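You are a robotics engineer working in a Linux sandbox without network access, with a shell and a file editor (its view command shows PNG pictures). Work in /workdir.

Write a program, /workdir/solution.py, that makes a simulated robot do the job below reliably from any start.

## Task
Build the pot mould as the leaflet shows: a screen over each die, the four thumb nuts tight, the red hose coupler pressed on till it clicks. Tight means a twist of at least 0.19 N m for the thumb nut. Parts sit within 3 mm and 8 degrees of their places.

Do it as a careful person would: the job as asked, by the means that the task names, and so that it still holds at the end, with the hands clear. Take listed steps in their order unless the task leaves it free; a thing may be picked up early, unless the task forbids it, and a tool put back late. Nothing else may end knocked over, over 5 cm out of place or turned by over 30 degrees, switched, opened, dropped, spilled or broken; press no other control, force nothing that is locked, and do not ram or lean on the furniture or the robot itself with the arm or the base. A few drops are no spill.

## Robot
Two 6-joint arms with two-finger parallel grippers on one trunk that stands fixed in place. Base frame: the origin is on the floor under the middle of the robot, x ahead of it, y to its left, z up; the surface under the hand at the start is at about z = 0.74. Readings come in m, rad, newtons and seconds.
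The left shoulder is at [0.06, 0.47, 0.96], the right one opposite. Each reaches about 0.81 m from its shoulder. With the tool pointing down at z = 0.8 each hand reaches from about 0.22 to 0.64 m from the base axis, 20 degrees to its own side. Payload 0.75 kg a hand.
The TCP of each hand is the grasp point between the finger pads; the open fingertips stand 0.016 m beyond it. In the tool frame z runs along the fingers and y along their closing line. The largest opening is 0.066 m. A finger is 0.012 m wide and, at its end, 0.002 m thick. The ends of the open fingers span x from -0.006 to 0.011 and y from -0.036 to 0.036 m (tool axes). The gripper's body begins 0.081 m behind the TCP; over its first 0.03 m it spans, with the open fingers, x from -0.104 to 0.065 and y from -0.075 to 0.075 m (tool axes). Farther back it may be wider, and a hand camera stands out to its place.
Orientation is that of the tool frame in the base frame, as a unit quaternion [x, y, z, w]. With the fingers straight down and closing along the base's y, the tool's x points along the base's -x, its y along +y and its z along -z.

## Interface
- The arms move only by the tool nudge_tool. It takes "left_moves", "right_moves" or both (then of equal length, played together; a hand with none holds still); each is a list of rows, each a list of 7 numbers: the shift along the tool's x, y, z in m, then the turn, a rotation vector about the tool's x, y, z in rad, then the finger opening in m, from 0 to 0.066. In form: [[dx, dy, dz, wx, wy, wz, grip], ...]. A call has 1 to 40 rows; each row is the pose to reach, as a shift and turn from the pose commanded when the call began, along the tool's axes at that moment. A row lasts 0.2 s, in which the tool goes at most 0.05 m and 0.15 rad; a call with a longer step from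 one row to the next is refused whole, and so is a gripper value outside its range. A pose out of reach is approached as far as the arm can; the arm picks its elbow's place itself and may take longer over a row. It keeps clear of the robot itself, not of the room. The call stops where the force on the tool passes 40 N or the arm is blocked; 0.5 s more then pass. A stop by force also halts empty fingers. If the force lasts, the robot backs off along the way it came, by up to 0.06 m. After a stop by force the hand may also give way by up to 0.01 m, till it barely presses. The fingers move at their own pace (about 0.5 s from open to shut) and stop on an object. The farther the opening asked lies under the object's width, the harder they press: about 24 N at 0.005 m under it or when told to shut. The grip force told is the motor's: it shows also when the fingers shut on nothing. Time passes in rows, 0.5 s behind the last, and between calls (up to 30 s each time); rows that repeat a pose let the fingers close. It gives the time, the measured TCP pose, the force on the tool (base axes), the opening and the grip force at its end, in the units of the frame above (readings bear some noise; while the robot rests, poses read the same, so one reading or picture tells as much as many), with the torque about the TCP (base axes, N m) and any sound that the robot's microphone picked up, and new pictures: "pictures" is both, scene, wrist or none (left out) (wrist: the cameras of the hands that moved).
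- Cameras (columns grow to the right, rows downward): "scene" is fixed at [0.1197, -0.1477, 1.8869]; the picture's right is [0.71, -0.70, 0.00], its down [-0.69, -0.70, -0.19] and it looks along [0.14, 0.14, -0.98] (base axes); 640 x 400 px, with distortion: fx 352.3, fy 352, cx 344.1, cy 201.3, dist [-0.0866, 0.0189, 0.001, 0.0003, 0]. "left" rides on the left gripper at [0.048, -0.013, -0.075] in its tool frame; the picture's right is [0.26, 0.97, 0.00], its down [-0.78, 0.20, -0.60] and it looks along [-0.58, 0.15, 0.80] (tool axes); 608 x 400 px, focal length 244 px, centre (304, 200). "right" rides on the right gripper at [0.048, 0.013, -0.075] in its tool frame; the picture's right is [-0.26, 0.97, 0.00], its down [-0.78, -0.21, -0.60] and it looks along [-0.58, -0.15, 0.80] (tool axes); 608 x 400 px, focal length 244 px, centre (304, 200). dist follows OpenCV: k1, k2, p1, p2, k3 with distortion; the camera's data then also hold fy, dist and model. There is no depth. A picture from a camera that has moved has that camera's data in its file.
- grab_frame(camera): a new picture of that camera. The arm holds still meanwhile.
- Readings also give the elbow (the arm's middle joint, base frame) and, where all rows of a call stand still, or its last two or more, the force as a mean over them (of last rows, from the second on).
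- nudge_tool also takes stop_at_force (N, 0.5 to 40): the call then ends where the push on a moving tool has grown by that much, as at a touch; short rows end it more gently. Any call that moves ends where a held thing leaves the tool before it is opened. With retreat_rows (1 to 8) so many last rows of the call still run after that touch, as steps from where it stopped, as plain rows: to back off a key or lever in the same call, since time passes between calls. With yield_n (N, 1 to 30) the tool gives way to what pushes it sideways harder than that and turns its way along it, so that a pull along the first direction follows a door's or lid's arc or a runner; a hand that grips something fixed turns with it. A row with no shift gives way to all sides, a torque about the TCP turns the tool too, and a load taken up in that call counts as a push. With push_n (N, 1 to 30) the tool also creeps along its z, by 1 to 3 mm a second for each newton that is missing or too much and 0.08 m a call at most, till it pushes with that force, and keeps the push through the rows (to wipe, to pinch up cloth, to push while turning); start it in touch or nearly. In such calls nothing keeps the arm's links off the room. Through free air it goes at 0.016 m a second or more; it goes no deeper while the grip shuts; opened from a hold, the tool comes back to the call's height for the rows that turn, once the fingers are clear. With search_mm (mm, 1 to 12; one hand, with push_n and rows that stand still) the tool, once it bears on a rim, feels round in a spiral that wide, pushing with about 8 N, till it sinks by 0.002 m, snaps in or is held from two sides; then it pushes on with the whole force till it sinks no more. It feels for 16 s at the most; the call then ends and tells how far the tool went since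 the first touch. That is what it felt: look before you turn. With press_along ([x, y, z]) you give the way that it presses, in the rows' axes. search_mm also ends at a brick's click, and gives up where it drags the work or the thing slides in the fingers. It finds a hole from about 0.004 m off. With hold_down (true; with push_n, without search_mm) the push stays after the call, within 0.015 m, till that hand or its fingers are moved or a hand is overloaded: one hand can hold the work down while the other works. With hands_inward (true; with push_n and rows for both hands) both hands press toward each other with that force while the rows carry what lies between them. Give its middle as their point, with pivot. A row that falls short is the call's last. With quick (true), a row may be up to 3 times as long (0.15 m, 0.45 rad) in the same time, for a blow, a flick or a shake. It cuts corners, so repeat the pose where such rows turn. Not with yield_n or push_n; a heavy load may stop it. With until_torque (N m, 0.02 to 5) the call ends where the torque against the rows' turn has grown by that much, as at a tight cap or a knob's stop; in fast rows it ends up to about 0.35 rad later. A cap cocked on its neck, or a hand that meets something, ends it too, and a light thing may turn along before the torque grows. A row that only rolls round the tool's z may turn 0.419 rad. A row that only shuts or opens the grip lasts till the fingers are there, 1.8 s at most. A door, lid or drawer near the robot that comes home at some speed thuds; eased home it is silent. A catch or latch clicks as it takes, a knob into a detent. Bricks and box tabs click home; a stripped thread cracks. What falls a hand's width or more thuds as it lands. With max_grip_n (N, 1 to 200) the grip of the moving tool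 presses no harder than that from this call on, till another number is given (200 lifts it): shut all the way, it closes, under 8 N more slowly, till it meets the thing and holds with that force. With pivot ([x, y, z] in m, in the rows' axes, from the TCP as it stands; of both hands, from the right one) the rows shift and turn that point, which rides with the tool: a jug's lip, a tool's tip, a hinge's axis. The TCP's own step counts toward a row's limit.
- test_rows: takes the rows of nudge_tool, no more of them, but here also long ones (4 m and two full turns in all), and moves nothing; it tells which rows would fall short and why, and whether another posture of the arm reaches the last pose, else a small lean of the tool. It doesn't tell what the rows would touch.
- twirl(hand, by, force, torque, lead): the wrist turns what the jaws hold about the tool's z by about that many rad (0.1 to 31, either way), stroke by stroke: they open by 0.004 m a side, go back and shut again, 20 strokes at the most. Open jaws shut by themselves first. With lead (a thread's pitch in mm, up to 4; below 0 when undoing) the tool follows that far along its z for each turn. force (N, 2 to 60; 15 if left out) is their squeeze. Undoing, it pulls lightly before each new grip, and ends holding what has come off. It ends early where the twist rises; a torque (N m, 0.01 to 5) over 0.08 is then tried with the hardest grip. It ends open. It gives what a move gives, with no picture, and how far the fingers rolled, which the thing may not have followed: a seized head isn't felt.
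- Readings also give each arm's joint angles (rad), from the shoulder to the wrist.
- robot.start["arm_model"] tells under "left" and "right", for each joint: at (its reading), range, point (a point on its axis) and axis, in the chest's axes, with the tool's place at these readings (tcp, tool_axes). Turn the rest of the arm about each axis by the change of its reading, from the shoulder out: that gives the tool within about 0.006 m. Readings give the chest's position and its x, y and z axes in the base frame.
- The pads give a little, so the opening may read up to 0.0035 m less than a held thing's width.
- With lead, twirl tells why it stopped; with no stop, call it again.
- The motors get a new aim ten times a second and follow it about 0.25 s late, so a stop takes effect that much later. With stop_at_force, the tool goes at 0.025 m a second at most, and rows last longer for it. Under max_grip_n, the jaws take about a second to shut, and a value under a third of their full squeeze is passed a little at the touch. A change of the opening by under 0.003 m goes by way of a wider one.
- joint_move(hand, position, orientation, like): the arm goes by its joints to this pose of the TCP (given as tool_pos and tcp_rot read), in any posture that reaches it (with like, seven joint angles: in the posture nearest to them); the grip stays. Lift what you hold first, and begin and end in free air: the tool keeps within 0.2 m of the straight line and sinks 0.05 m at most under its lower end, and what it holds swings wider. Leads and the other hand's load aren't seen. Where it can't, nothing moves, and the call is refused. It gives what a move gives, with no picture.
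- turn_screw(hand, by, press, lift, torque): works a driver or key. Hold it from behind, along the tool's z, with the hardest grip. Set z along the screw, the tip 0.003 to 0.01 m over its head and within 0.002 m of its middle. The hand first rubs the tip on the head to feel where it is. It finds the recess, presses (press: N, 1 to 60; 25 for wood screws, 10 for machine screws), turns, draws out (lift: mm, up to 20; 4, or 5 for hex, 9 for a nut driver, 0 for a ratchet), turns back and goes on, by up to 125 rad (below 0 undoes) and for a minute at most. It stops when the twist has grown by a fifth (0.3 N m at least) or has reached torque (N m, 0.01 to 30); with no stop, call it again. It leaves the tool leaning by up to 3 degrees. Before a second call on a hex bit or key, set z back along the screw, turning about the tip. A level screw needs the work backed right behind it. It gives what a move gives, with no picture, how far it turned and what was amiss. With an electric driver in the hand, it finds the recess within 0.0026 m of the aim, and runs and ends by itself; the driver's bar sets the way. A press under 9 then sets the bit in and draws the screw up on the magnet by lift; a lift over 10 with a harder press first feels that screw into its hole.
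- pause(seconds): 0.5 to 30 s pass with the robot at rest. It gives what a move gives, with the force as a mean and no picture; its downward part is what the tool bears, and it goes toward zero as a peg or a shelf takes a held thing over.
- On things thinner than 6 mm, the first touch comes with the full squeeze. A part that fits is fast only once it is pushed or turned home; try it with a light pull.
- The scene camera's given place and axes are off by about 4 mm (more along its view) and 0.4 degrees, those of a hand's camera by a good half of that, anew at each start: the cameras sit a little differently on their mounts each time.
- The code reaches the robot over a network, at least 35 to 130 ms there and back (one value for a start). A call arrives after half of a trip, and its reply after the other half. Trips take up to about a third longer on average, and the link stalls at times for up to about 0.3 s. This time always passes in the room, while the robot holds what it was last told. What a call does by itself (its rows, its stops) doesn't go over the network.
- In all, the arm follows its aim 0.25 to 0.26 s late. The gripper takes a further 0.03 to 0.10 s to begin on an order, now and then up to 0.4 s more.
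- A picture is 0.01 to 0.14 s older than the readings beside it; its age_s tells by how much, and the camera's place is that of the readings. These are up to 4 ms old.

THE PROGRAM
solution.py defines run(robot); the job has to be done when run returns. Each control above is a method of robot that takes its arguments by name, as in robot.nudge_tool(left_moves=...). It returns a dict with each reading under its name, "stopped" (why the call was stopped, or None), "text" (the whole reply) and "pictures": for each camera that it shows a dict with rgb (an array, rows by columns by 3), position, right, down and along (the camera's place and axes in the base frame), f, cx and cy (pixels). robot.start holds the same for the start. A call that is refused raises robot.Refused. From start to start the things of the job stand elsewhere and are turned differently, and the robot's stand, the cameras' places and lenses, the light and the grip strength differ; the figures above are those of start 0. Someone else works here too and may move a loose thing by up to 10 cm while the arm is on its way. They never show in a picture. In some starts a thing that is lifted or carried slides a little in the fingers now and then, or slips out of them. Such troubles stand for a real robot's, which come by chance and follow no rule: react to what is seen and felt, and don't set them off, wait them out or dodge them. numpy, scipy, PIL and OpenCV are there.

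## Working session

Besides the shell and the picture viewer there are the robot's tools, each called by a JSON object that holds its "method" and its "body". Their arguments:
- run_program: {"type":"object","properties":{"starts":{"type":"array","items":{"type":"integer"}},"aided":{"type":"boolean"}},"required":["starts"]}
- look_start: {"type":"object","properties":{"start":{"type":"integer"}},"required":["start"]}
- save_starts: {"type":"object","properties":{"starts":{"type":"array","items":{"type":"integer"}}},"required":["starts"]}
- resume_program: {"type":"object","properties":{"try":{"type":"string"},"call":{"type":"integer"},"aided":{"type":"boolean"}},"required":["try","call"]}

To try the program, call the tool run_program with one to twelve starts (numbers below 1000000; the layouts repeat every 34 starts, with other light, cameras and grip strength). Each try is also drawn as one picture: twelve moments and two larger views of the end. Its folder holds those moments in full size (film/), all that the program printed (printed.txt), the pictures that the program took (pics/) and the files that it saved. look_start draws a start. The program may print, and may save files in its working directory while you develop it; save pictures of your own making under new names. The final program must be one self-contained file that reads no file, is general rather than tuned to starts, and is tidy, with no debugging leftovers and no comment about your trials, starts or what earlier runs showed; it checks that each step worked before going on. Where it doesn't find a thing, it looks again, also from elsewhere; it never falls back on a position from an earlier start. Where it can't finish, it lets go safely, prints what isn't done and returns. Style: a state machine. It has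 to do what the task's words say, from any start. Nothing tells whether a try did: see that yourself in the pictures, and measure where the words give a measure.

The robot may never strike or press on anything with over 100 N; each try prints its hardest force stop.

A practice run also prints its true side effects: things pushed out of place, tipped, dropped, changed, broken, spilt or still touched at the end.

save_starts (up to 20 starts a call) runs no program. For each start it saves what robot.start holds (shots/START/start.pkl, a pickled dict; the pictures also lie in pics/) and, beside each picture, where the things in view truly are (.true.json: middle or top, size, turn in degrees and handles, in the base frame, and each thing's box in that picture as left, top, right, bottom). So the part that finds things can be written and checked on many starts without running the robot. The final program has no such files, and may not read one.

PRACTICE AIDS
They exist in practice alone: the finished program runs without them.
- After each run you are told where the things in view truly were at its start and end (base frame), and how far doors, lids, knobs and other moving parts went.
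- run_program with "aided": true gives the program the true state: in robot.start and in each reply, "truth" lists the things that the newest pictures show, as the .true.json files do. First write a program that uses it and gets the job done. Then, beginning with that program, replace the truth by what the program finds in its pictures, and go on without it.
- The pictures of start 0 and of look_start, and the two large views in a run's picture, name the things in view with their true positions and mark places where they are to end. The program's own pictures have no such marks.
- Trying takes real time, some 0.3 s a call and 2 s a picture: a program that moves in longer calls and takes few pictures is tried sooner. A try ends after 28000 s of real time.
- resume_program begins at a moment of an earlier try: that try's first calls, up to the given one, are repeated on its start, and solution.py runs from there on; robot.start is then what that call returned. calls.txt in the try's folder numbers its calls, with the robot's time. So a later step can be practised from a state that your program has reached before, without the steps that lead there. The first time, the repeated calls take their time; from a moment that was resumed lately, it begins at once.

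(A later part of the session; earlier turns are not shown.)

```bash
        if not world.look(arm, part) or part.kind is not self.plan.slot.kind or (
                abs(between(before, part.frame)) > np.repeat([8 * MM, 8 * DEG], 3)).any():
            raise Trouble("it is not as it seemed from above")
        tool = part.frame @ grip.tool
        arm.settle(shifted(tool, z=top + 9 * MM), 1.2 * MM)
        arm.slide(tool, 0.15)
        if arm.miss(tool)[2] > 5 * MM:
            raise Trouble("the fingers do not get round it")
        if norm(arm.miss(tool)) > 1.2 * MM:
            arm.learn(0.5)
            arm.settle(tool, 1 * MM, tries=2)
        arm.set_grip(0)
        log("  shut", arm.miss(tool) * 1e3, st(arm), truth(part.middle))
        if abs(arm.opening - grip.width) > 7 * MM:
            raise Trouble("the fingers did not close on it")
        arm.held, arm.load = part, part.kind.weight
        centred = pose(-arm.miss(tool) @ tool[:3, :3] * (1, 0, 1)) @ inverse(grip.tool)
        world.put(part, centred, held_freedom(part.kind, centred))
        self.rise()
        return State.CARRY

    def carry(self):
        self.watch_held()
        self.bring_over()
        return State.ALIGN

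    def align(self):
        """Come down to just above the slot's mouth, watching the part and the plate together."""
        arm, slot = self.arm, self.plan.slot
        self.watch_held()
        for height in (slot.entry + 14 * MM, slot.mouth + 7 * MM):
            arm.settle(self.above(height), 1.5 * MM)
            if height < slot.mouth + 10 * MM or slot.entry > slot.mouth:
                self.watch_held()
        arm.settle(self.above(slot.mouth + 3.5 * MM), 0.6 * MM, tries=5)
        log("  over", self.offset() * 1e3, st(arm), truth(self.world.seat(slot)[:3, 3], .01))
        arm.heard = ""
        return State.THREAD if slot.kind is NUT and not slot.spare else State.INSERT

    def insert(self):
        """Feel the part into the slot's mouth and down onto its seat."""
        slot = self.plan.slot
        if not slot.spare:
            for radius in np.array([0, 1.5, 2.5, 4]) * MM:
                self.wiggle(slot.mouth - 2 * MM, radius, 2.5)
                if self.offset()[2] < slot.mouth - 3 * MM and norm(self.offset()[:2]) < 6 * MM:
                    break
            else:
                raise Trouble("it does not go in")
            if slot.kind is COUPLER:
                return State.PRESS
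        for radius in np.array([0, 1.5, 2.5]) * MM:
            self.wiggle(slot.drop, radius, 0 if slot.drop else 1.5 + radius / MM)
            if self.offset()[2] < 1.3 * slot.drop + 2 * MM or slot.spare:
                return State.RELEASE
        raise Trouble("it does not go down to its seat")

    def thread(self):
        """Start the nut on its stud with the grip that brought it, and try it with a light pull."""
        arm, slot = self.arm, self.plan.slot
        height = slot.mouth - 1.3 * MM
        for radius in (0, 1.5 * MM):
            self.wiggle(height, radius, 3)
        stroke = Planner(self.world, arm.held).stroke(
            arm, apply(arm.tool, PINCH), hand_angles(arm.tool)[1], release_opening(NUT, arm.opening))
        yaws = [self.yaw] + [yaw for yaw in stroke if yaw < self.yaw]
        tools = [self.above(height - THREAD * (self.yaw - yaw), yaw) for yaw in yaws]
        arm.go(*tools, press=3)
        started = self.offset()[2]
        log("  turned", (self.yaw - yaws[-1]) / DEG, self.offset() * 1e3, st(arm))
        arm.go(shifted(tools[-1], z=2 * MM), press=-3)
        log("  pulled", self.offset() * 1e3, st(arm))
        if self.offset()[2] > started + 3 * MM:
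            raise Trouble("its thread has not caught")
        arm.go(tools[-1])
        self.let_go(shifted(self.world.seat(slot), z=started))
        self.plan.thing.slot = slot
        return State.SCREW

    def screw(self):
        """Run the nut down, stroke by stroke, until it is just above the bar."""
        tilt, yaws = self.reach_nut()
        arm, stiff = self.arm, 0
        for _ in range(int(20 * MM / THREAD / (yaws[0] - yaws[-1]))):
            self.watch_nut()
            rest = self.nut_height() - SNUG
            if rest < (1.7 if stiff else 0.25) * MM:
                return State.RELEASE
            if stiff > 2:
                raise Trouble("it has jammed")
            arm.go(*self.grip_nut(tilt, [yaw for yaw in yaws if THREAD * (yaw - yaws[-1]) < rest]))
            stiff = stiff + 1 if self.twist() > TIGHT / 2 else 0
            self.running_twists.append(arm.moment[2])
            log("  stroke", len(yaws), tilt / DEG, (apply(arm.tool, PINCH) - self.nut_head()) * 1e3, st(arm))
            arm.set_grip(NUT_OPENING)
        raise Trouble("it does not run down")

    def tighten(self):
        """Turn the nut in short steps, until the twist has twice been felt to be high."""
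        tilt, yaws = self.reach_nut()
        arm, felt = self.arm, 0
        for _ in range(int(4 * MM / THREAD / (yaws[0] - yaws[-1]))):
            self.watch_nut()
            tools = self.grip_nut(tilt, yaws)
            for first in range(0, len(tools), 4):
                arm.go(*tools[first:first + 4], pace=0.5)
                felt += self.twist() > TIGHT
                log("  twist %.2f" % self.twist(), arm.miss(tools[0]) * 1e3, st(arm))
                if felt == 2 or self.twist() > TIGHT / 2 and norm(arm.miss(tools[0])[:2]) > 3 * MM:
                    break
            arm.set_grip(NUT_OPENING)
            if felt == 2:
                self.slot.fastenings -= 1
                return State.RELEASE
        raise Trouble("it does not get tight")

    def press(self):
        """Press the coupler down, harder and harder, until it clicks."""
        for force in range(5, 33, 3):
            self.wiggle(max(self.offset()[2] - 1 * MM, 0), 0, force)
            if "snap" in self.arm.heard or "click" in self.arm.heard:
                self.slot.fastenings = 0
                return State.RELEASE
        raise Trouble("it does not click")

    def release(self):
        """Let go, draw back and look."""
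        arm, world, part, slot = self.arm, self.world, self.plan.thing, self.plan.slot
        seat = world.seat(slot)
        if arm.held:
            if not slot.drop:
                arm.go(self.above(self.offset()[2]), press=arm.load)
            self.let_go(seat)
        if not slot.spare:
            part.slot = slot
        elif lean_of(seat) < 1 * DEG:
            world.put(part, seat, resting_freedom(part.kind, seat, 3 * MM))
        else:
            world.forget(part, part.middle)
        arm.slide(shifted(arm.tool, z=0.035), 0.3)
        for other in world.things:
            if other.slot:
                world.belief.loosen(other.block, np.diag([0.2 * MM] * 3 + [0.3 * DEG] * 3) ** 2)
        world.look(arm)
        return State.CHOOSE if slot.spare else State.VERIFY

    def verify(self):
        """Check that the part sits right, if need be from other sides. If not, it is to be taken anew."""
        world, part, slot = self.world, self.plan.thing, self.plan.slot
        views = [(0, 20), (50, 10), (-50, 10)]
        while not self.sits_right(part, slot):
            if not views:
                part.slot, slot.fastenings = None, FASTENINGS.get(slot.kind, 0)
                if part.quality < Fit.GOOD:
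                    world.forget(part, part.place)
                raise Trouble("it does not sit right")
            self.expect(part, part.frame if part.quality > Fit.GOOD or part.kind is NUT else world.seat(slot), 3)
            world.look(self.overlook(part.place, *views.pop(0), height=0.11))
        if part.kind is NUT and self.nut_height() > 2.8 * MM:
            slot.tries += 1
            return State.SCREW if slot.tries <= MOST_TRIES else State.GIVE_UP
        if part.kind is COUPLER and slot.fastenings:
            part.slot = None
            raise Trouble("it has not clicked")
        slot.filled = True
        return State.CHOOSE

    def recover(self):
        """Get the hand free, and go on with the part or without it."""
        arm, world, part, slot = self.arm, self.world, self.arm.held, self.plan.slot
        self.slot.filled = False
        if self.plan.thing:
            self.plan.thing.failures += 1
        arm.wait()
        if part and arm.opening <= 5 * MM:
            if not slot.spare and norm(self.offset()[:2]) < 10 * MM:
                part.slot = slot
                self.expect(part, shifted(world.seat(slot), z=slot.mouth * (part.kind is NUT)), 3)
                part.quality = 0.0
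            else:
                world.forget(part, apply(arm.tool, PINCH))
            arm.held, arm.load = None, 0.0
        if not arm.held and arm.grip == 0:
            arm.set_grip(arm.opening + 10 * MM)
        self.rise()
        if world.table is None:
            return State.SURVEY
        if not arm.held:
            return State.CHOOSE
        if part.failures % 2 == 0:
            self.plan.slot = Planner(world, part).resting_slot(arm)
        return State.CARRY

    def give_up(self):
        """Set down on the table what the hand holds, and open it."""
        arm = self.arm
        if arm.held and arm.opening > 5 * MM:
            self.rise()
            self.plan.slot = Planner(self.world, arm.held).resting_slot(arm)
            self.bring_over()
            self.wiggle(0, 0, 2)
            self.let_go(self.world.seat(self.plan.slot))
        elif arm.grip == 0:
            arm.set_grip(arm.opening + 10 * MM)
        return State.FINISH

    def finish(self):
        self.park()
        return State.DONE


def run(robot):
    robot = _Counted(robot)
    Job(robot).run()
EOF
cat > tmp/e3.py <<'EOF'
from ed import *
sub('src/00_head.py',"from itertools import groupby, product","from itertools import chain, groupby, product")
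sub('src/20_parts.py',"        fastenings = {NUT: 2, COUPLER: 1}.get(kind, 0)\n","")
sub('src/20_parts.py',"*heights, fastenings)","*heights, FASTENINGS.get(kind, 0))")
sub('src/20_parts.py','"coupler": 1, "screen": 6}\n','"coupler": 1, "screen": 6}\nFASTENINGS = {NUT: 2, COUPLER: 1}\n')
sub('src/40_arm.py','''    def picture(self):
        """A new picture of the hand's camera with the fingers masked."""
        self.read(self.robot.pause(seconds=0.5))
''','''    def wait(self):
        self.read(self.robot.pause(seconds=0.5))

    def picture(self):
        """A new picture of the hand's camera with the fingers masked."""
        self.wait()
''')
sub('dev/debug.py',"def checkpoint(job):\n","def checkpoint(job):\n    if _T['t'] > _T.get('limit', 3300) and job.state not in (State.GIVE_UP, State.FINISH): job.state = State.GIVE_UP; print('DEV LIMIT')\n    if job.state not in (State.CHOOSE, State.CARRY, State.RECOVER, State.SCREW): return\n")
EOF
PYTHONPATH=dev python3 tmp/e3.py; dev/build.sh; grep -n "standing_spread\|held_spread\|FOUND\|\.missing" src/*.py dev/t_*.py | head; cat dev/t_plan.py; cat dev/t_det.py
```

```text
dev/t_leaf.py:8:    fits=[fit_alone(p,S,f,standing_spread(BASE,10*MM)) for f in sweep(p,S,starts,level_grid(.07,4*MM),keep=4)]
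dev/t_leaf.py:18:            S=mk(x);return -np.mean([fit_alone(P[n],S,F[n][0],standing_spread(BASE,10*MM))[1] for n in good])
import pickle,sys,time,glob,os
os.chdir('/workdir/tmp')
for f in ['../src/00_head.py','../dev/debug.py']+sorted(glob.glob('../src/[1-8]*.py')):exec(open(f).read())
L=pickle.load(open('layouts.pkl','rb'))
class R:pass
def world(n):
    r=R();r.start=pickle.load(open(f'../shots/{n}/start.pkl','rb'));w=World(r)
    w.plate=w.add(Sighting(BASE,L[n][0],1))
    for name,x,y,yaw in L[n][1]:
        k=[k for k in KINDS if k.name==name.replace(' clamp','').replace('red ','')]
        if k:w.add(Sighting(k[0],pose((x,y,TABLE),rot_z(yaw*DEG)),1))
        else:print('?',name)
    w.leaflet=find_leaflet(Picture(r.start['pictures']['scene']),w.plate.frame);w.mark_table();return w
if __name__=='__main__':
  for n in map(int,sys.argv[1:]):
    w=world(n);out=[];t0=time.time()
    for step in leaflet_steps():
        while step:
            slot=max(step,key=lambda s:min(norm(w.seat(s)[:3,3]-a.shoulder) for a in w.arms))
            c=[t for t in w.loose() if t.kind is slot.kind]
            if not c:
                t=w.add(Sighting(slot.kind,pose(),1));s=Planner(w,t).spare_slots(slot.kind,w.arms,w.plate.place,1);t.frame=w.seat(s[0]);c=[t];out.append('?')
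            p=cheapest(Planner(w,t).plan(slot,True) for t in c)
            if p.arm is None:out.append('%s:NONE'%slot.kind.name);t=c[0];p.slot=slot;p.thing=t
            else:
                pi=apply(p.grip.tool,PINCH)*1e3
                if p.cost-2.5*p.slot.spare>2.5 or slot.kind.family=='bar':out.append('%s%s:%s%.1f/t%.0f%s'%('RELAY-' if p.slot.spare else '',slot.kind.name[0]+slot.kind.family,p.arm.side[0],p.cost,hand_angles(p.grip.tool)[1]/DEG,'/o%.0f/w%.0f'%(abs(pi[1]),p.grip.width*1e3) if slot.kind.family in('bar','coupler') else ''))
            p.thing.frame=w.seat(p.slot)
            if not p.slot.spare:p.thing.slot=slot;step.remove(slot)
    print(n,w.plate.place[:2],'%.0fs'%(time.time()-t0),*out,flush=True)
import sys,pickle,json,glob,time
for f in ['00_head','10_geom','20_parts','30_picture']:exec(open(f'/workdir/src/{f}.py').read())
np.set_printoptions(linewidth=200,suppress=True,precision=3)
for s in sys.argv[1:]:
    t=time.time();d=pickle.load(open(f'shots/{s}/start.pkl','rb'));pic=Picture(d['pictures']['scene'])
    th={}
    for f in glob.glob(f'shots/{s}/pics/*.true.json'):
        for x in json.load(open(f))['things']:th[tuple(x['centre'])]=x
    p=find_plate(pic);known=np.zeros_like(pic.blind);I=inverse(pic.frame)
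    for so in PLATE.solids:pic.cover(known,apply(I@p.frame,so.corners),1)
    scr=[(PLATE,I@p.frame)];out=''
    for fam in COUNTS:
        S=sorted([identify(pic,fam,pl,scr,known) for pl in colour_spots(pic,fam,known)],key=lambda s:-s.merit);K=[]
        out+=' |'+fam[0]
        for x in S:
            if x.merit<.3 or any(norm(x.frame[:2,3]-k.frame[:2,3])<(.08 if fam=='bar' else .03) for k in K):continue
            K.append(x);n=min(th.values(),key=lambda t:norm(x.frame[:2,3]-t['centre'][:2]));e=norm(x.frame[:2,3]-n['centre'][:2])
            out+=' %d%s'%(x.merit*100,'?' if e>.025 else '' if n['name'][:5]==x.kind.name[:5] else 'X')
            if x.merit>.5:
                for so in x.kind.shape.solids:pic.cover(known,apply(I@x.frame,so.corners),1)
    print(s,p.frame[:2,3],'%.1f %.2f'%(yaw_of(p.frame)/DEG,p.merit),n['foot_top_z'][0],out,'%.0fs'%(time.time()-t),flush=True)
```

```bash
cd /workdir && wc -l src/*.py dev/*.py
```

```text
    17 src/00_head.py
   185 src/10_geom.py
   129 src/20_parts.py
   298 src/30_picture.py
   242 src/40_arm.py
   373 src/50_world.py
   325 src/60_plan.py
   567 src/90_job.py
    22 dev/a1.py
    45 dev/a10.py
    10 dev/a11.py
    10 dev/a12.py
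    14 dev/a13.py
    28 dev/a2.py
    14 dev/a3.py
    47 dev/a4.py
    49 dev/a5.py
    35 dev/a6.py
    20 dev/a7.py
    10 dev/a8.py
    24 dev/a9.py
    78 dev/debug.py
     5 dev/ed.py
    34 dev/exp2.py
    11 dev/exp3.py
    23 dev/exp4.py
    16 dev/exp5.py
    30 dev/exp6.py
    17 dev/exp7.py
     6 dev/exp8.py
    62 dev/exp_base.py
    26 dev/exp_head.py
    97 dev/fit0.py
    22 dev/fit1.py
    37 dev/fit2.py
    22 dev/kin.py
    20 dev/layouts.py
    10 dev/mont.py
    16 dev/nuts.py
    25 dev/ortho.py
    14 dev/show.py
    21 dev/stats.py
    19 dev/t_col.py
    21 dev/t_det.py
    19 dev/t_leaf.py
    11 dev/t_p2.py
    14 dev/t_p3.py
    12 dev/t_p4.py
    30 dev/t_plan.py
  3182 total
```

```bash
cd /workdir && cat src/00_head.py src/10_geom.py src/20_parts.py dev/debug.py dev/build.sh
```

```text
"""Build the pot mould with two arms."""

from dataclasses import dataclass, replace
from enum import Enum, auto
from functools import cached_property
from itertools import chain, groupby, product

import cv2
import numpy as np
from scipy.spatial.transform import Rotation

MM = 0.001
DEG = np.pi / 180
UP = np.array([0.0, 0.0, 1.0])
TABLE = 0.74


# ---------------------------------------------------------------------------------------------
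# Poses
# ---------------------------------------------------------------------------------------------

def rot_y(a):
    c, s = np.cos(a), np.sin(a)
    return np.array([[c, 0, s], [0, 1, 0], [-s, 0, c]])


def rot_z(a):
    c, s = np.cos(a), np.sin(a)
    return np.array([[c, -s, 0], [s, c, 0], [0, 0, 1]])


def rot_of(vector):
    return cv2.Rodrigues(np.asarray(vector, float))[0]


def vec_of(rot):
    return Rotation.from_matrix(rot).as_rotvec()


def pose(place=(0, 0, 0), rot=None):
    out = np.eye(4)
    out[:3, 3] = place
    if rot is not None:
        out[:3, :3] = rot
    return out


def inverse(frame):
    return pose(-frame[:3, :3].T @ frame[:3, 3], frame[:3, :3].T)


def apply(frame, points):
    return np.asarray(points) @ frame[:3, :3].T + frame[:3, 3]


def nudged(frame, step):
    """The frame shifted and turned by a 6-vector along its own axes."""
    return frame @ pose(step[:3], rot_of(step[3:]))


def between(first, second):
    """The 6-vector that nudges the first frame into the second."""
    delta = inverse(first) @ second
    return np.r_[delta[:3, 3], vec_of(delta[:3, :3])]


def adjoint(frame):
    """Turns a nudge of a frame's child into the same motion as a nudge of the frame itself."""
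    rot = frame[:3, :3]
    return np.block([[rot, np.cross(frame[:3, 3], rot.T).T], [np.zeros((3, 3)), rot]])


def shifted(frame, x=0.0, y=0.0, z=0.0):
    return pose((x, y, z)) @ frame


def turned(frame, pivot, rot):
    return pose(pivot, rot) @ pose(-pivot) @ frame


def yaw_of(frame):
    return np.arctan2(frame[1, 0] - frame[0, 1], frame[0, 0] + frame[1, 1])


def lean_of(frame):
    return np.arccos(np.clip(frame[2, 2], -1, 1))


def wrap(angle, period=2 * np.pi):
    return (angle + period / 2) % period - period / 2


def norm(vector):
    return float(np.linalg.norm(vector))


# ---------------------------------------------------------------------------------------------
# Shapes: convex solids whose edges are matched against pictures
# ---------------------------------------------------------------------------------------------

def disc(radius, x=0.0, y=0.0, sides=24):
    a = (np.arange(sides) + 0.5) * 2 * np.pi / sides
    return np.c_[x + radius * np.cos(a), y + radius * np.sin(a)]


def box(half_x, half_y, corner=0.0, x=0.0, y=0.0):
    points = []
    for k, (sx, sy) in enumerate(((1, 1), (-1, 1), (-1, -1), (1, -1))):
        for a in (np.linspace(0, 1, 3 if corner else 1) + k) * np.pi / 2:
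            points.append((x + sx * (half_x - corner) + corner * np.cos(a),
                           y + sy * (half_y - corner) + corner * np.sin(a)))
    return np.array(points)


class Solid:
    """A frustum between two outlines, with optional through holes. Arguments are in mm."""

    def __init__(self, z0, z1, bottom, top=None, holes=(), step=1.5):
        top = bottom if top is None else top
        self.samples = []
        lower, upper, normals = self.add_wall(z0, z1, bottom, top, step)
        for hole in holes:
            self.add_wall(z0, z1, hole[::-1], hole[::-1], step)
        self.samples = np.vstack(self.samples)
        self.corners = np.vstack([lower, upper])
        self.normals = np.vstack([normals, UP, -UP])
        self.offsets = np.r_[(normals * lower).sum(1), z1 * MM, -z0 * MM]
        self.middle = self.corners.mean(0)
        self.radius = np.linalg.norm(self.corners - self.middle, axis=1).max()
        self.holes = []
        for hole in holes:
            side = np.roll(hole, -1, 0) - hole
            out = np.c_[side[:, 1], -side[:, 0]] / np.linalg.norm(side, axis=1)[:, None]
            self.holes.append((out, (out * hole).sum(1) * MM))

    def add_wall(self, z0, z1, bottom, top, step):
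        """Sample a wall's edges as rows of: point, tangent, both face normals, length, sharpness."""
        lower = np.c_[bottom, np.full(len(bottom), z0)] * MM
        upper = np.c_[top, np.full(len(top), z1)] * MM
        normals = np.cross(np.roll(lower, -1, 0) - lower, upper - lower)
        normals /= np.linalg.norm(normals, axis=1)[:, None]
        for i, normal in enumerate(normals):
            j = (i + 1) % len(lower)
            for a, b, other in ((lower[i], lower[j], -UP), (upper[i], upper[j], UP),
                                (lower[i], upper[i], normals[i - 1])):
                length = norm(b - a)
                count = max(1, round(length / (step * MM)))
                points = a + np.outer((np.arange(count) + 0.5) / count, b - a)
                rest = np.r_[(b - a) / length, normal, other, length / count, normal @ other < 0.5]
                self.samples.append(np.c_[points, np.tile(rest, (count, 1))])
        return lower, upper, normals

    def gaps(self, points):
        """How far each point lies outside, at least."""
        return (points @ self.normals.T - self.offsets).max(1)

    def hides(self, eye, points):
        """Which of the points this solid hides from the eye."""
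        rays = points - eye
        to_middle = self.middle - eye
        along = rays @ to_middle / np.linalg.norm(rays, axis=1)
        near = np.flatnonzero(to_middle @ to_middle - along ** 2 < self.radius ** 2)
        hidden = np.zeros(len(points), bool)
        if len(near):
            rate = rays[near] @ self.normals.T + 1e-12
            t = (self.offsets - 0.2 * MM - self.normals @ eye) / rate
            enter = np.where(rate < 0, t, 0).max(1)
            leave = np.where(rate > 0, t, 1).min(1).clip(max=1)
            hit = enter < leave
            for out, offsets in self.holes:
                through = [((eye[:2] + rays[near, :2] * s[:, None]) @ out.T < offsets + 0.2 * MM).all(1)
                           for s in (enter, leave)]
                hit &= ~(through[0] & through[1])
            hidden[near] = hit
        return hidden


class Shape:
    """A rigid set of solids; its origin is the middle of its foot."""

    def __init__(self, *solids):
        self.solids = solids
        self.samples = np.vstack([s.samples for s in solids])
        self.corners = np.vstack([s.corners for s in solids])

    def gaps(self, points):
        return np.min([s.gaps(points) for s in self.solids], axis=0)

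    def hides(self, eye, points):
        return np.any([s.hides(eye, points) for s in self.solids], axis=0)

    def edges(self, eye):
        """The samples that show as edges from the eye, and which of them are outlines."""
        sight = eye - self.samples[:, :3]
        first = (sight * self.samples[:, 6:9]).sum(1) > 0
        second = (sight * self.samples[:, 9:12]).sum(1) > 0
        outline = first != second
        keep = np.flatnonzero(outline | (first & (self.samples[:, 13] > 0)))
        keep = keep[~self.hides(eye, self.samples[keep, :3])]
        return self.samples[keep], outline[keep]


# ---------------------------------------------------------------------------------------------
# The kit (sizes in mm)
# ---------------------------------------------------------------------------------------------

DECK, ROW, PITCH, STUD_Y, STUD_TOP = 32, 32, 60, 116, 53
NIPPLE_X, BLOCK_TOP, NIPPLE_TOP, PEG_TOP = 94, 23.3, 35, 41
COLUMNS = (PITCH, 0, -PITCH)

PLATE = Shape(
    Solid(0, 31.1, box(67.1, 139.2), step=3),
    Solid(0, BLOCK_TOP, box(22.8, 31.6, x=88.8), step=3),
    Solid(0, 7.3, box(13.8, 163.9), step=2),
    Solid(BLOCK_TOP, NIPPLE_TOP, disc(6, NIPPLE_X, 0, 16)),
    *[Solid(31.1, PEG_TOP, disc(7.9, ROW, y)) for y in COLUMNS],
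    *[Solid(31.1, PEG_TOP, box(7.7, 7.7, 0, -ROW, y)) for y in COLUMNS],
    *[Solid(31.1, STUD_TOP, disc(4, x, y, 16)) for x in (ROW, -ROW) for y in (STUD_Y, -STUD_Y)])

LEAFLET = Shape(Solid(4, 268, box(1, 209), box(1, 209, x=158), step=6))
LEAFLET_ROOM = Solid(0, 275, box(110, 214, x=105), box(28, 214, x=187))      # with its stand and a margin


def bar_shape(window):
    holes = [window + (0, y) for y in COLUMNS] + [disc(4.65, 0, y, 16) for y in (STUD_Y, -STUD_Y)]
    return Shape(Solid(0, 9.3, box(28.35, 128.9), holes=holes, step=2.5))


@dataclass(frozen=True, eq=False)
class Kind:
    name: str
    family: str
    colour: str
    folds: int          # how many turns about its axis look alike; 0 for a round part
    shape: Shape
    weight: float = 0.3
    sides: tuple = ()   # the leans, in degrees, at which it can lie on its side

    @cached_property
    def height(self):
        return self.shape.corners[:, 2].max()

    @cached_property
    def radius(self):
        return np.linalg.norm(self.shape.corners[:, :2], axis=1).max()

    def middle(self, frame):
        return apply(frame, self.height / 2 * UP)

    def resting(self, place, rot):
        """The part's pose when it is turned so and rests on a level surface with its middle over a place."""
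        frame = pose(rot=rot)
        return pose(place - np.r_[self.middle(frame)[:2], apply(frame, self.shape.corners)[:, 2].min()], rot)

    def rests(self, place, toppled):
        """The poses in which the part may be found at a place."""
        yaws = {0: [0], 2: range(0, 180, 4), 4: range(0, 90, 10)}[self.folds]
        ways = list(product(yaws, [0]))
        if toppled and self.sides:
            ways += [*product(yaws, [180]), *product(range(0, 360, 12), self.sides)]
        return [self.resting(place, rot_z(yaw * DEG) @ rot_y(lean * DEG)) for yaw, lean in ways]


ROUND_DIE = Kind("round die", "die", "brass", 0, Shape(
    Solid(0, 32.6, disc(18.7, sides=40), disc(14, sides=40))), 1.6, (98,))
SQUARE_DIE = Kind("square die", "die", "brass", 4, Shape(
    Solid(0, 32.6, box(16.7, 16.7, 2.6), box(12.6, 12.6, 2.6))), 1.6, (97,))
ROUND_SCREEN = Kind("round screen", "screen", "steel", 0, Shape(
    Solid(0, 1.9, disc(26.1, sides=40), holes=[disc(20, sides=40)]),
    Solid(1.9, 36.6, disc(21.4, sides=40), disc(15.9, sides=40))), sides=(106,))
SQUARE_SCREEN = Kind("square screen", "screen", "steel", 4, Shape(
    Solid(0, 1.9, box(24.6, 24.6, 4.4), holes=[box(18, 18, 1.5)]),
    Solid(1.9, 36.6, box(19.3, 19.3, 1.5), box(14.3, 14.3, 1.5))), sides=(106,))
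ROUND_BAR = Kind("round-hole bar", "bar", "blue", 2, bar_shape(disc(22.95, sides=40)), 3.2)
SQUARE_BAR = Kind("square-hole bar", "bar", "blue", 2, bar_shape(box(20.7, 20.7, 4.3)), 3.2)
NUT = Kind("thumb nut", "nut", "black", 0, Shape(
    Solid(0, 14.7, disc(8.65)), Solid(14.7, 26.8, disc(13.6))), sides=(90, 72))
COUPLER = Kind("hose coupler", "coupler", "red", 0, Shape(
    Solid(0, 12.8, disc(11.9)), Solid(12.8, 26.1, disc(10.2)),
    Solid(26.1, 44.3, disc(5.8, sides=16), disc(5.3, sides=16), holes=[disc(3.6, sides=16)])), sides=(97,))
BASE = Kind("base plate", "plate", "steel", 1, PLATE)

KINDS = (ROUND_DIE, SQUARE_DIE, ROUND_SCREEN, SQUARE_SCREEN, ROUND_BAR, SQUARE_BAR, NUT, COUPLER)
COUNTS = {"bar": 2, "die": 6, "nut": 4, "coupler": 1, "screen": 6}
FASTENINGS = {NUT: 2, COUPLER: 1}

# One finger in the tool frame, y counted from its pad: its outline as the hand's camera sees it,
# and convex pieces that cover it.
FINGER_OUTLINE = np.array([[[16.95, 19.5, -25], [8.6, 2.25, 15.65]], [[6.5, 0.1, 15.6], [-0.9, 0, 15.4]],
                           [[-0.9, 0, 15.4], [-14.5, 3.7, -22.7]]]) * MM
FINGER_PIECES = [np.array(piece) * MM for piece in (
    [[8.6, 0, 15.7], [8.6, 2.3, 15.7], [-1, 0, 15.5], [-1, 2.3, 15.5], [24, 34, -59], [24, 7, -59],
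     [-28, 7, -59], [-28, 34, -59]],
    [[x, y, z] for y in (7, 30) for x, z in ((14, -36), (22, -40), (25, -48), (22, -56), (15, -59),
                                             (15, -80), (-28, -80), (-28, -59))])]


def both_fingers(points, opening):
    return [(points + (0, opening / 2, 0)) * (1, side, 1) for side in (1, -1)]


@dataclass(eq=False)
class Slot:
    """A place for a part, in the plate's frame. A spare one is a free spot on the table."""
    kind: Kind
    frame: np.ndarray
    entry: float = 0.0      # how far above its seat the part can first touch something
    mouth: float = 0.0      # how far above its seat the close fit begins
    drop: float = 0.0       # how far above its seat it is let go, where the fingers have no room below
    fastenings: int = 0     # how often the part is still to be felt tight or heard to click
    spare: bool = False
    filled: bool = False
    tries: int = 0


def leaflet_steps():
    """The slots, grouped and ordered as the leaflet has them."""
    def row(kind, x, ys, seat, entry, mouth, drop=0):
        heights = np.array([entry - seat, mouth - seat, drop]) * MM
        return [Slot(kind, pose(np.array([x, y, seat]) * MM), *heights, FASTENINGS.get(kind, 0)) for y in ys]
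    die_top, screen_top, flange, clamp = DECK + 34, DECK + 37, DECK + 2.3, DECK + 12.3
    return [row(ROUND_DIE, ROW, COLUMNS, DECK, PEG_TOP, PEG_TOP),
            row(SQUARE_DIE, -ROW, COLUMNS, DECK, PEG_TOP, PEG_TOP),
            row(ROUND_SCREEN, ROW, COLUMNS, DECK, die_top, die_top),
            row(SQUARE_SCREEN, -ROW, COLUMNS, DECK, die_top, die_top),
            row(ROUND_BAR, ROW, [0], flange, screen_top, STUD_TOP, 8),
            row(SQUARE_BAR, -ROW, [0], flange, screen_top, STUD_TOP, 8),
            [slot for x in (ROW, -ROW) for slot in row(NUT, x, (STUD_Y, -STUD_Y), clamp, STUD_TOP, STUD_TOP)],
            row(COUPLER, NIPPLE_X, [0], BLOCK_TOP, NIPPLE_TOP, NIPPLE_TOP)]


# ---- development only
import time as _time, pickle as _pickle
np.set_printoptions(linewidth=220, suppress=True, precision=2)
_T = {'t': 0.0, 'n': 0, 'calls': 0, 'tag': '', 'truth': None}
_KNOWN = {'stopped','text','time_s','chest position','chest axes','truth','pictures'}
_LOG = open('log.txt', 'w')
def log(*a):
    print('[%d %.0fs]' % (_T['calls'], _T['t']), *a, file=_LOG, flush=True)
_TR = open('trace.txt', 'w')
def trace(arm, merit=0):
    if arm is None:
        _T['merit'] = merit; return
    print('A', arm.side, *arm.aim.round(5), file=_TR)
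def note(arm, reply):
    print('R', arm.side, *arm.joints.round(5), *arm.force, *arm.moment, arm.opening, arm.squeeze, _T['calls'], file=_TR, flush=True)
    _T['t'] = reply['time_s']
    extra = {k: v for k, v in reply.items() if k not in _KNOWN and not k.startswith(('left_', 'right_')) and 'allow a turn' not in k}
    if extra or reply['stopped']: log('  NOTE', arm.side, reply['stopped'], extra)
def record(world, camera, picture):
    merit = _T.get('merit', 0)
    _T['n'] += 1
    sc = 2
    im = cv2.resize(picture.rgb[:, :, ::-1], None, fx=sc, fy=sc, interpolation=cv2.INTER_CUBIC)
    view = world.in_view(camera, picture)
    for thing, c in world.contours(camera, picture).items():
        u = ((picture.project(apply(view[thing], c.points)) + .5) * sc - .5).round().astype(int)
        col = (0, 0, 255) if thing.quality > .4 else (255, 0, 255)
        for x, y in u: im[y:y + 2, x:x + 1] = col
        cv2.putText(im, '%d' % (thing.quality * 100), tuple(int(a) for a in u.max(0)), 0, .5, (0, 255, 255), 1)
    cs, _ = cv2.findContours(picture.blind, cv2.RETR_LIST, cv2.CHAIN_APPROX_SIMPLE)
    cv2.drawContours(im, [c * sc for c in cs], -1, (0, 120, 0), 1)
    name = 'v%04d_%s' % (_T['calls'], getattr(camera, 'side', 'scene')[0])
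    cv2.imwrite(name + '.jpg', im, [cv2.IMWRITE_JPEG_QUALITY, 88])
    sh = camera.errors[-6:]
    _pickle.dump((picture.frame, getattr(camera, 'mount', None), getattr(camera, 'opening', None), [(t.kind.name, t.frame, t is camera.held) for t in world.things], alltruth()), open(name + '.pkl', 'wb'))
    bad = ['%s%d:%.2f/%.2f' % (t.kind.family, world.things.index(t), t.quality, t.share) for t in world.things if t.share > .3 and t.quality < .4]
    log('  look', name, 'merit %.2f' % merit, 'shake %.1fmm %.2fdeg' % (norm(sh[:3]) * 1e3, norm(sh[3:]) / DEG), *bad)
class _Counted:
    def __init__(s, r): s.r = r
    def __getattr__(s, k):
        v = getattr(s.r, k)
        if not callable(v) or k == 'Refused': return v
        def f(**kw):
            _T['calls'] += 1
            o = v(**kw)
            _T['t'] = o.get('time_s', _T['t'])
            if o.get('truth'): _T['truth'] = o['truth']
            return o
        return f
def fmt(f):
    return '(%.1f %.1f %.1f y%.1f l%.1f)' % (*(f[:3, 3] * 1e3), yaw_of(f) / DEG, lean_of(f) / DEG)


def truth(p, r=.03):
    T = _T['truth'] or []
    if isinstance(T, dict): T = T['things']
    return [(t['name'], t['centre'], t['yaw'], t['tilt'], t['foot_top_z']) for t in T if norm((np.array(t['centre']) - p)[:2]) < r] or ''
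def alltruth():
    T = _T['truth'] or []
    return T['things'] if isinstance(T, dict) else T
def st(a): return 'F %s M %s open %.1f sq %.0f' % (a.force.round(0), a.moment, a.opening * 1e3, a.squeeze)
class _P(_pickle.Pickler):
    def persistent_id(s, o):
        if isinstance(o, _Counted): return 'robot'
        if isinstance(o, Kind): return o.name
        if isinstance(o, type) and globals().get(o.__name__) is o: return 'class ' + o.__name__
def checkpoint(job):
    if _T['t'] > _T.get('limit', 3300) and job.state not in (State.GIVE_UP, State.FINISH): job.state = State.GIVE_UP; print('DEV LIMIT')
    if job.state not in (State.CHOOSE, State.CARRY, State.RECOVER, State.SCREW): return
    with open('job%04d.pkl' % _T['calls'], 'wb') as f: _P(f).dump(job)
def restore(robot, path):
    class U(_pickle.Unpickler):
        def persistent_load(s, k):
            return robot if k == 'robot' else globals()[k[6:]] if k.startswith('class ') else next(x for x in KINDS + (BASE,) if x.name == k)
    _T['calls'] = int(path[-8:-4])
    return U(open(path, 'rb')).load()


#!/bin/bash
# build.sh [experiment.py]: development build
cd /workdir
cat src/00_head.py dev/debug.py src/[1-9]*.py "$@" > solution.py
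(cd tmp; python3 -c "exec(open('../solution.py').read())")
```

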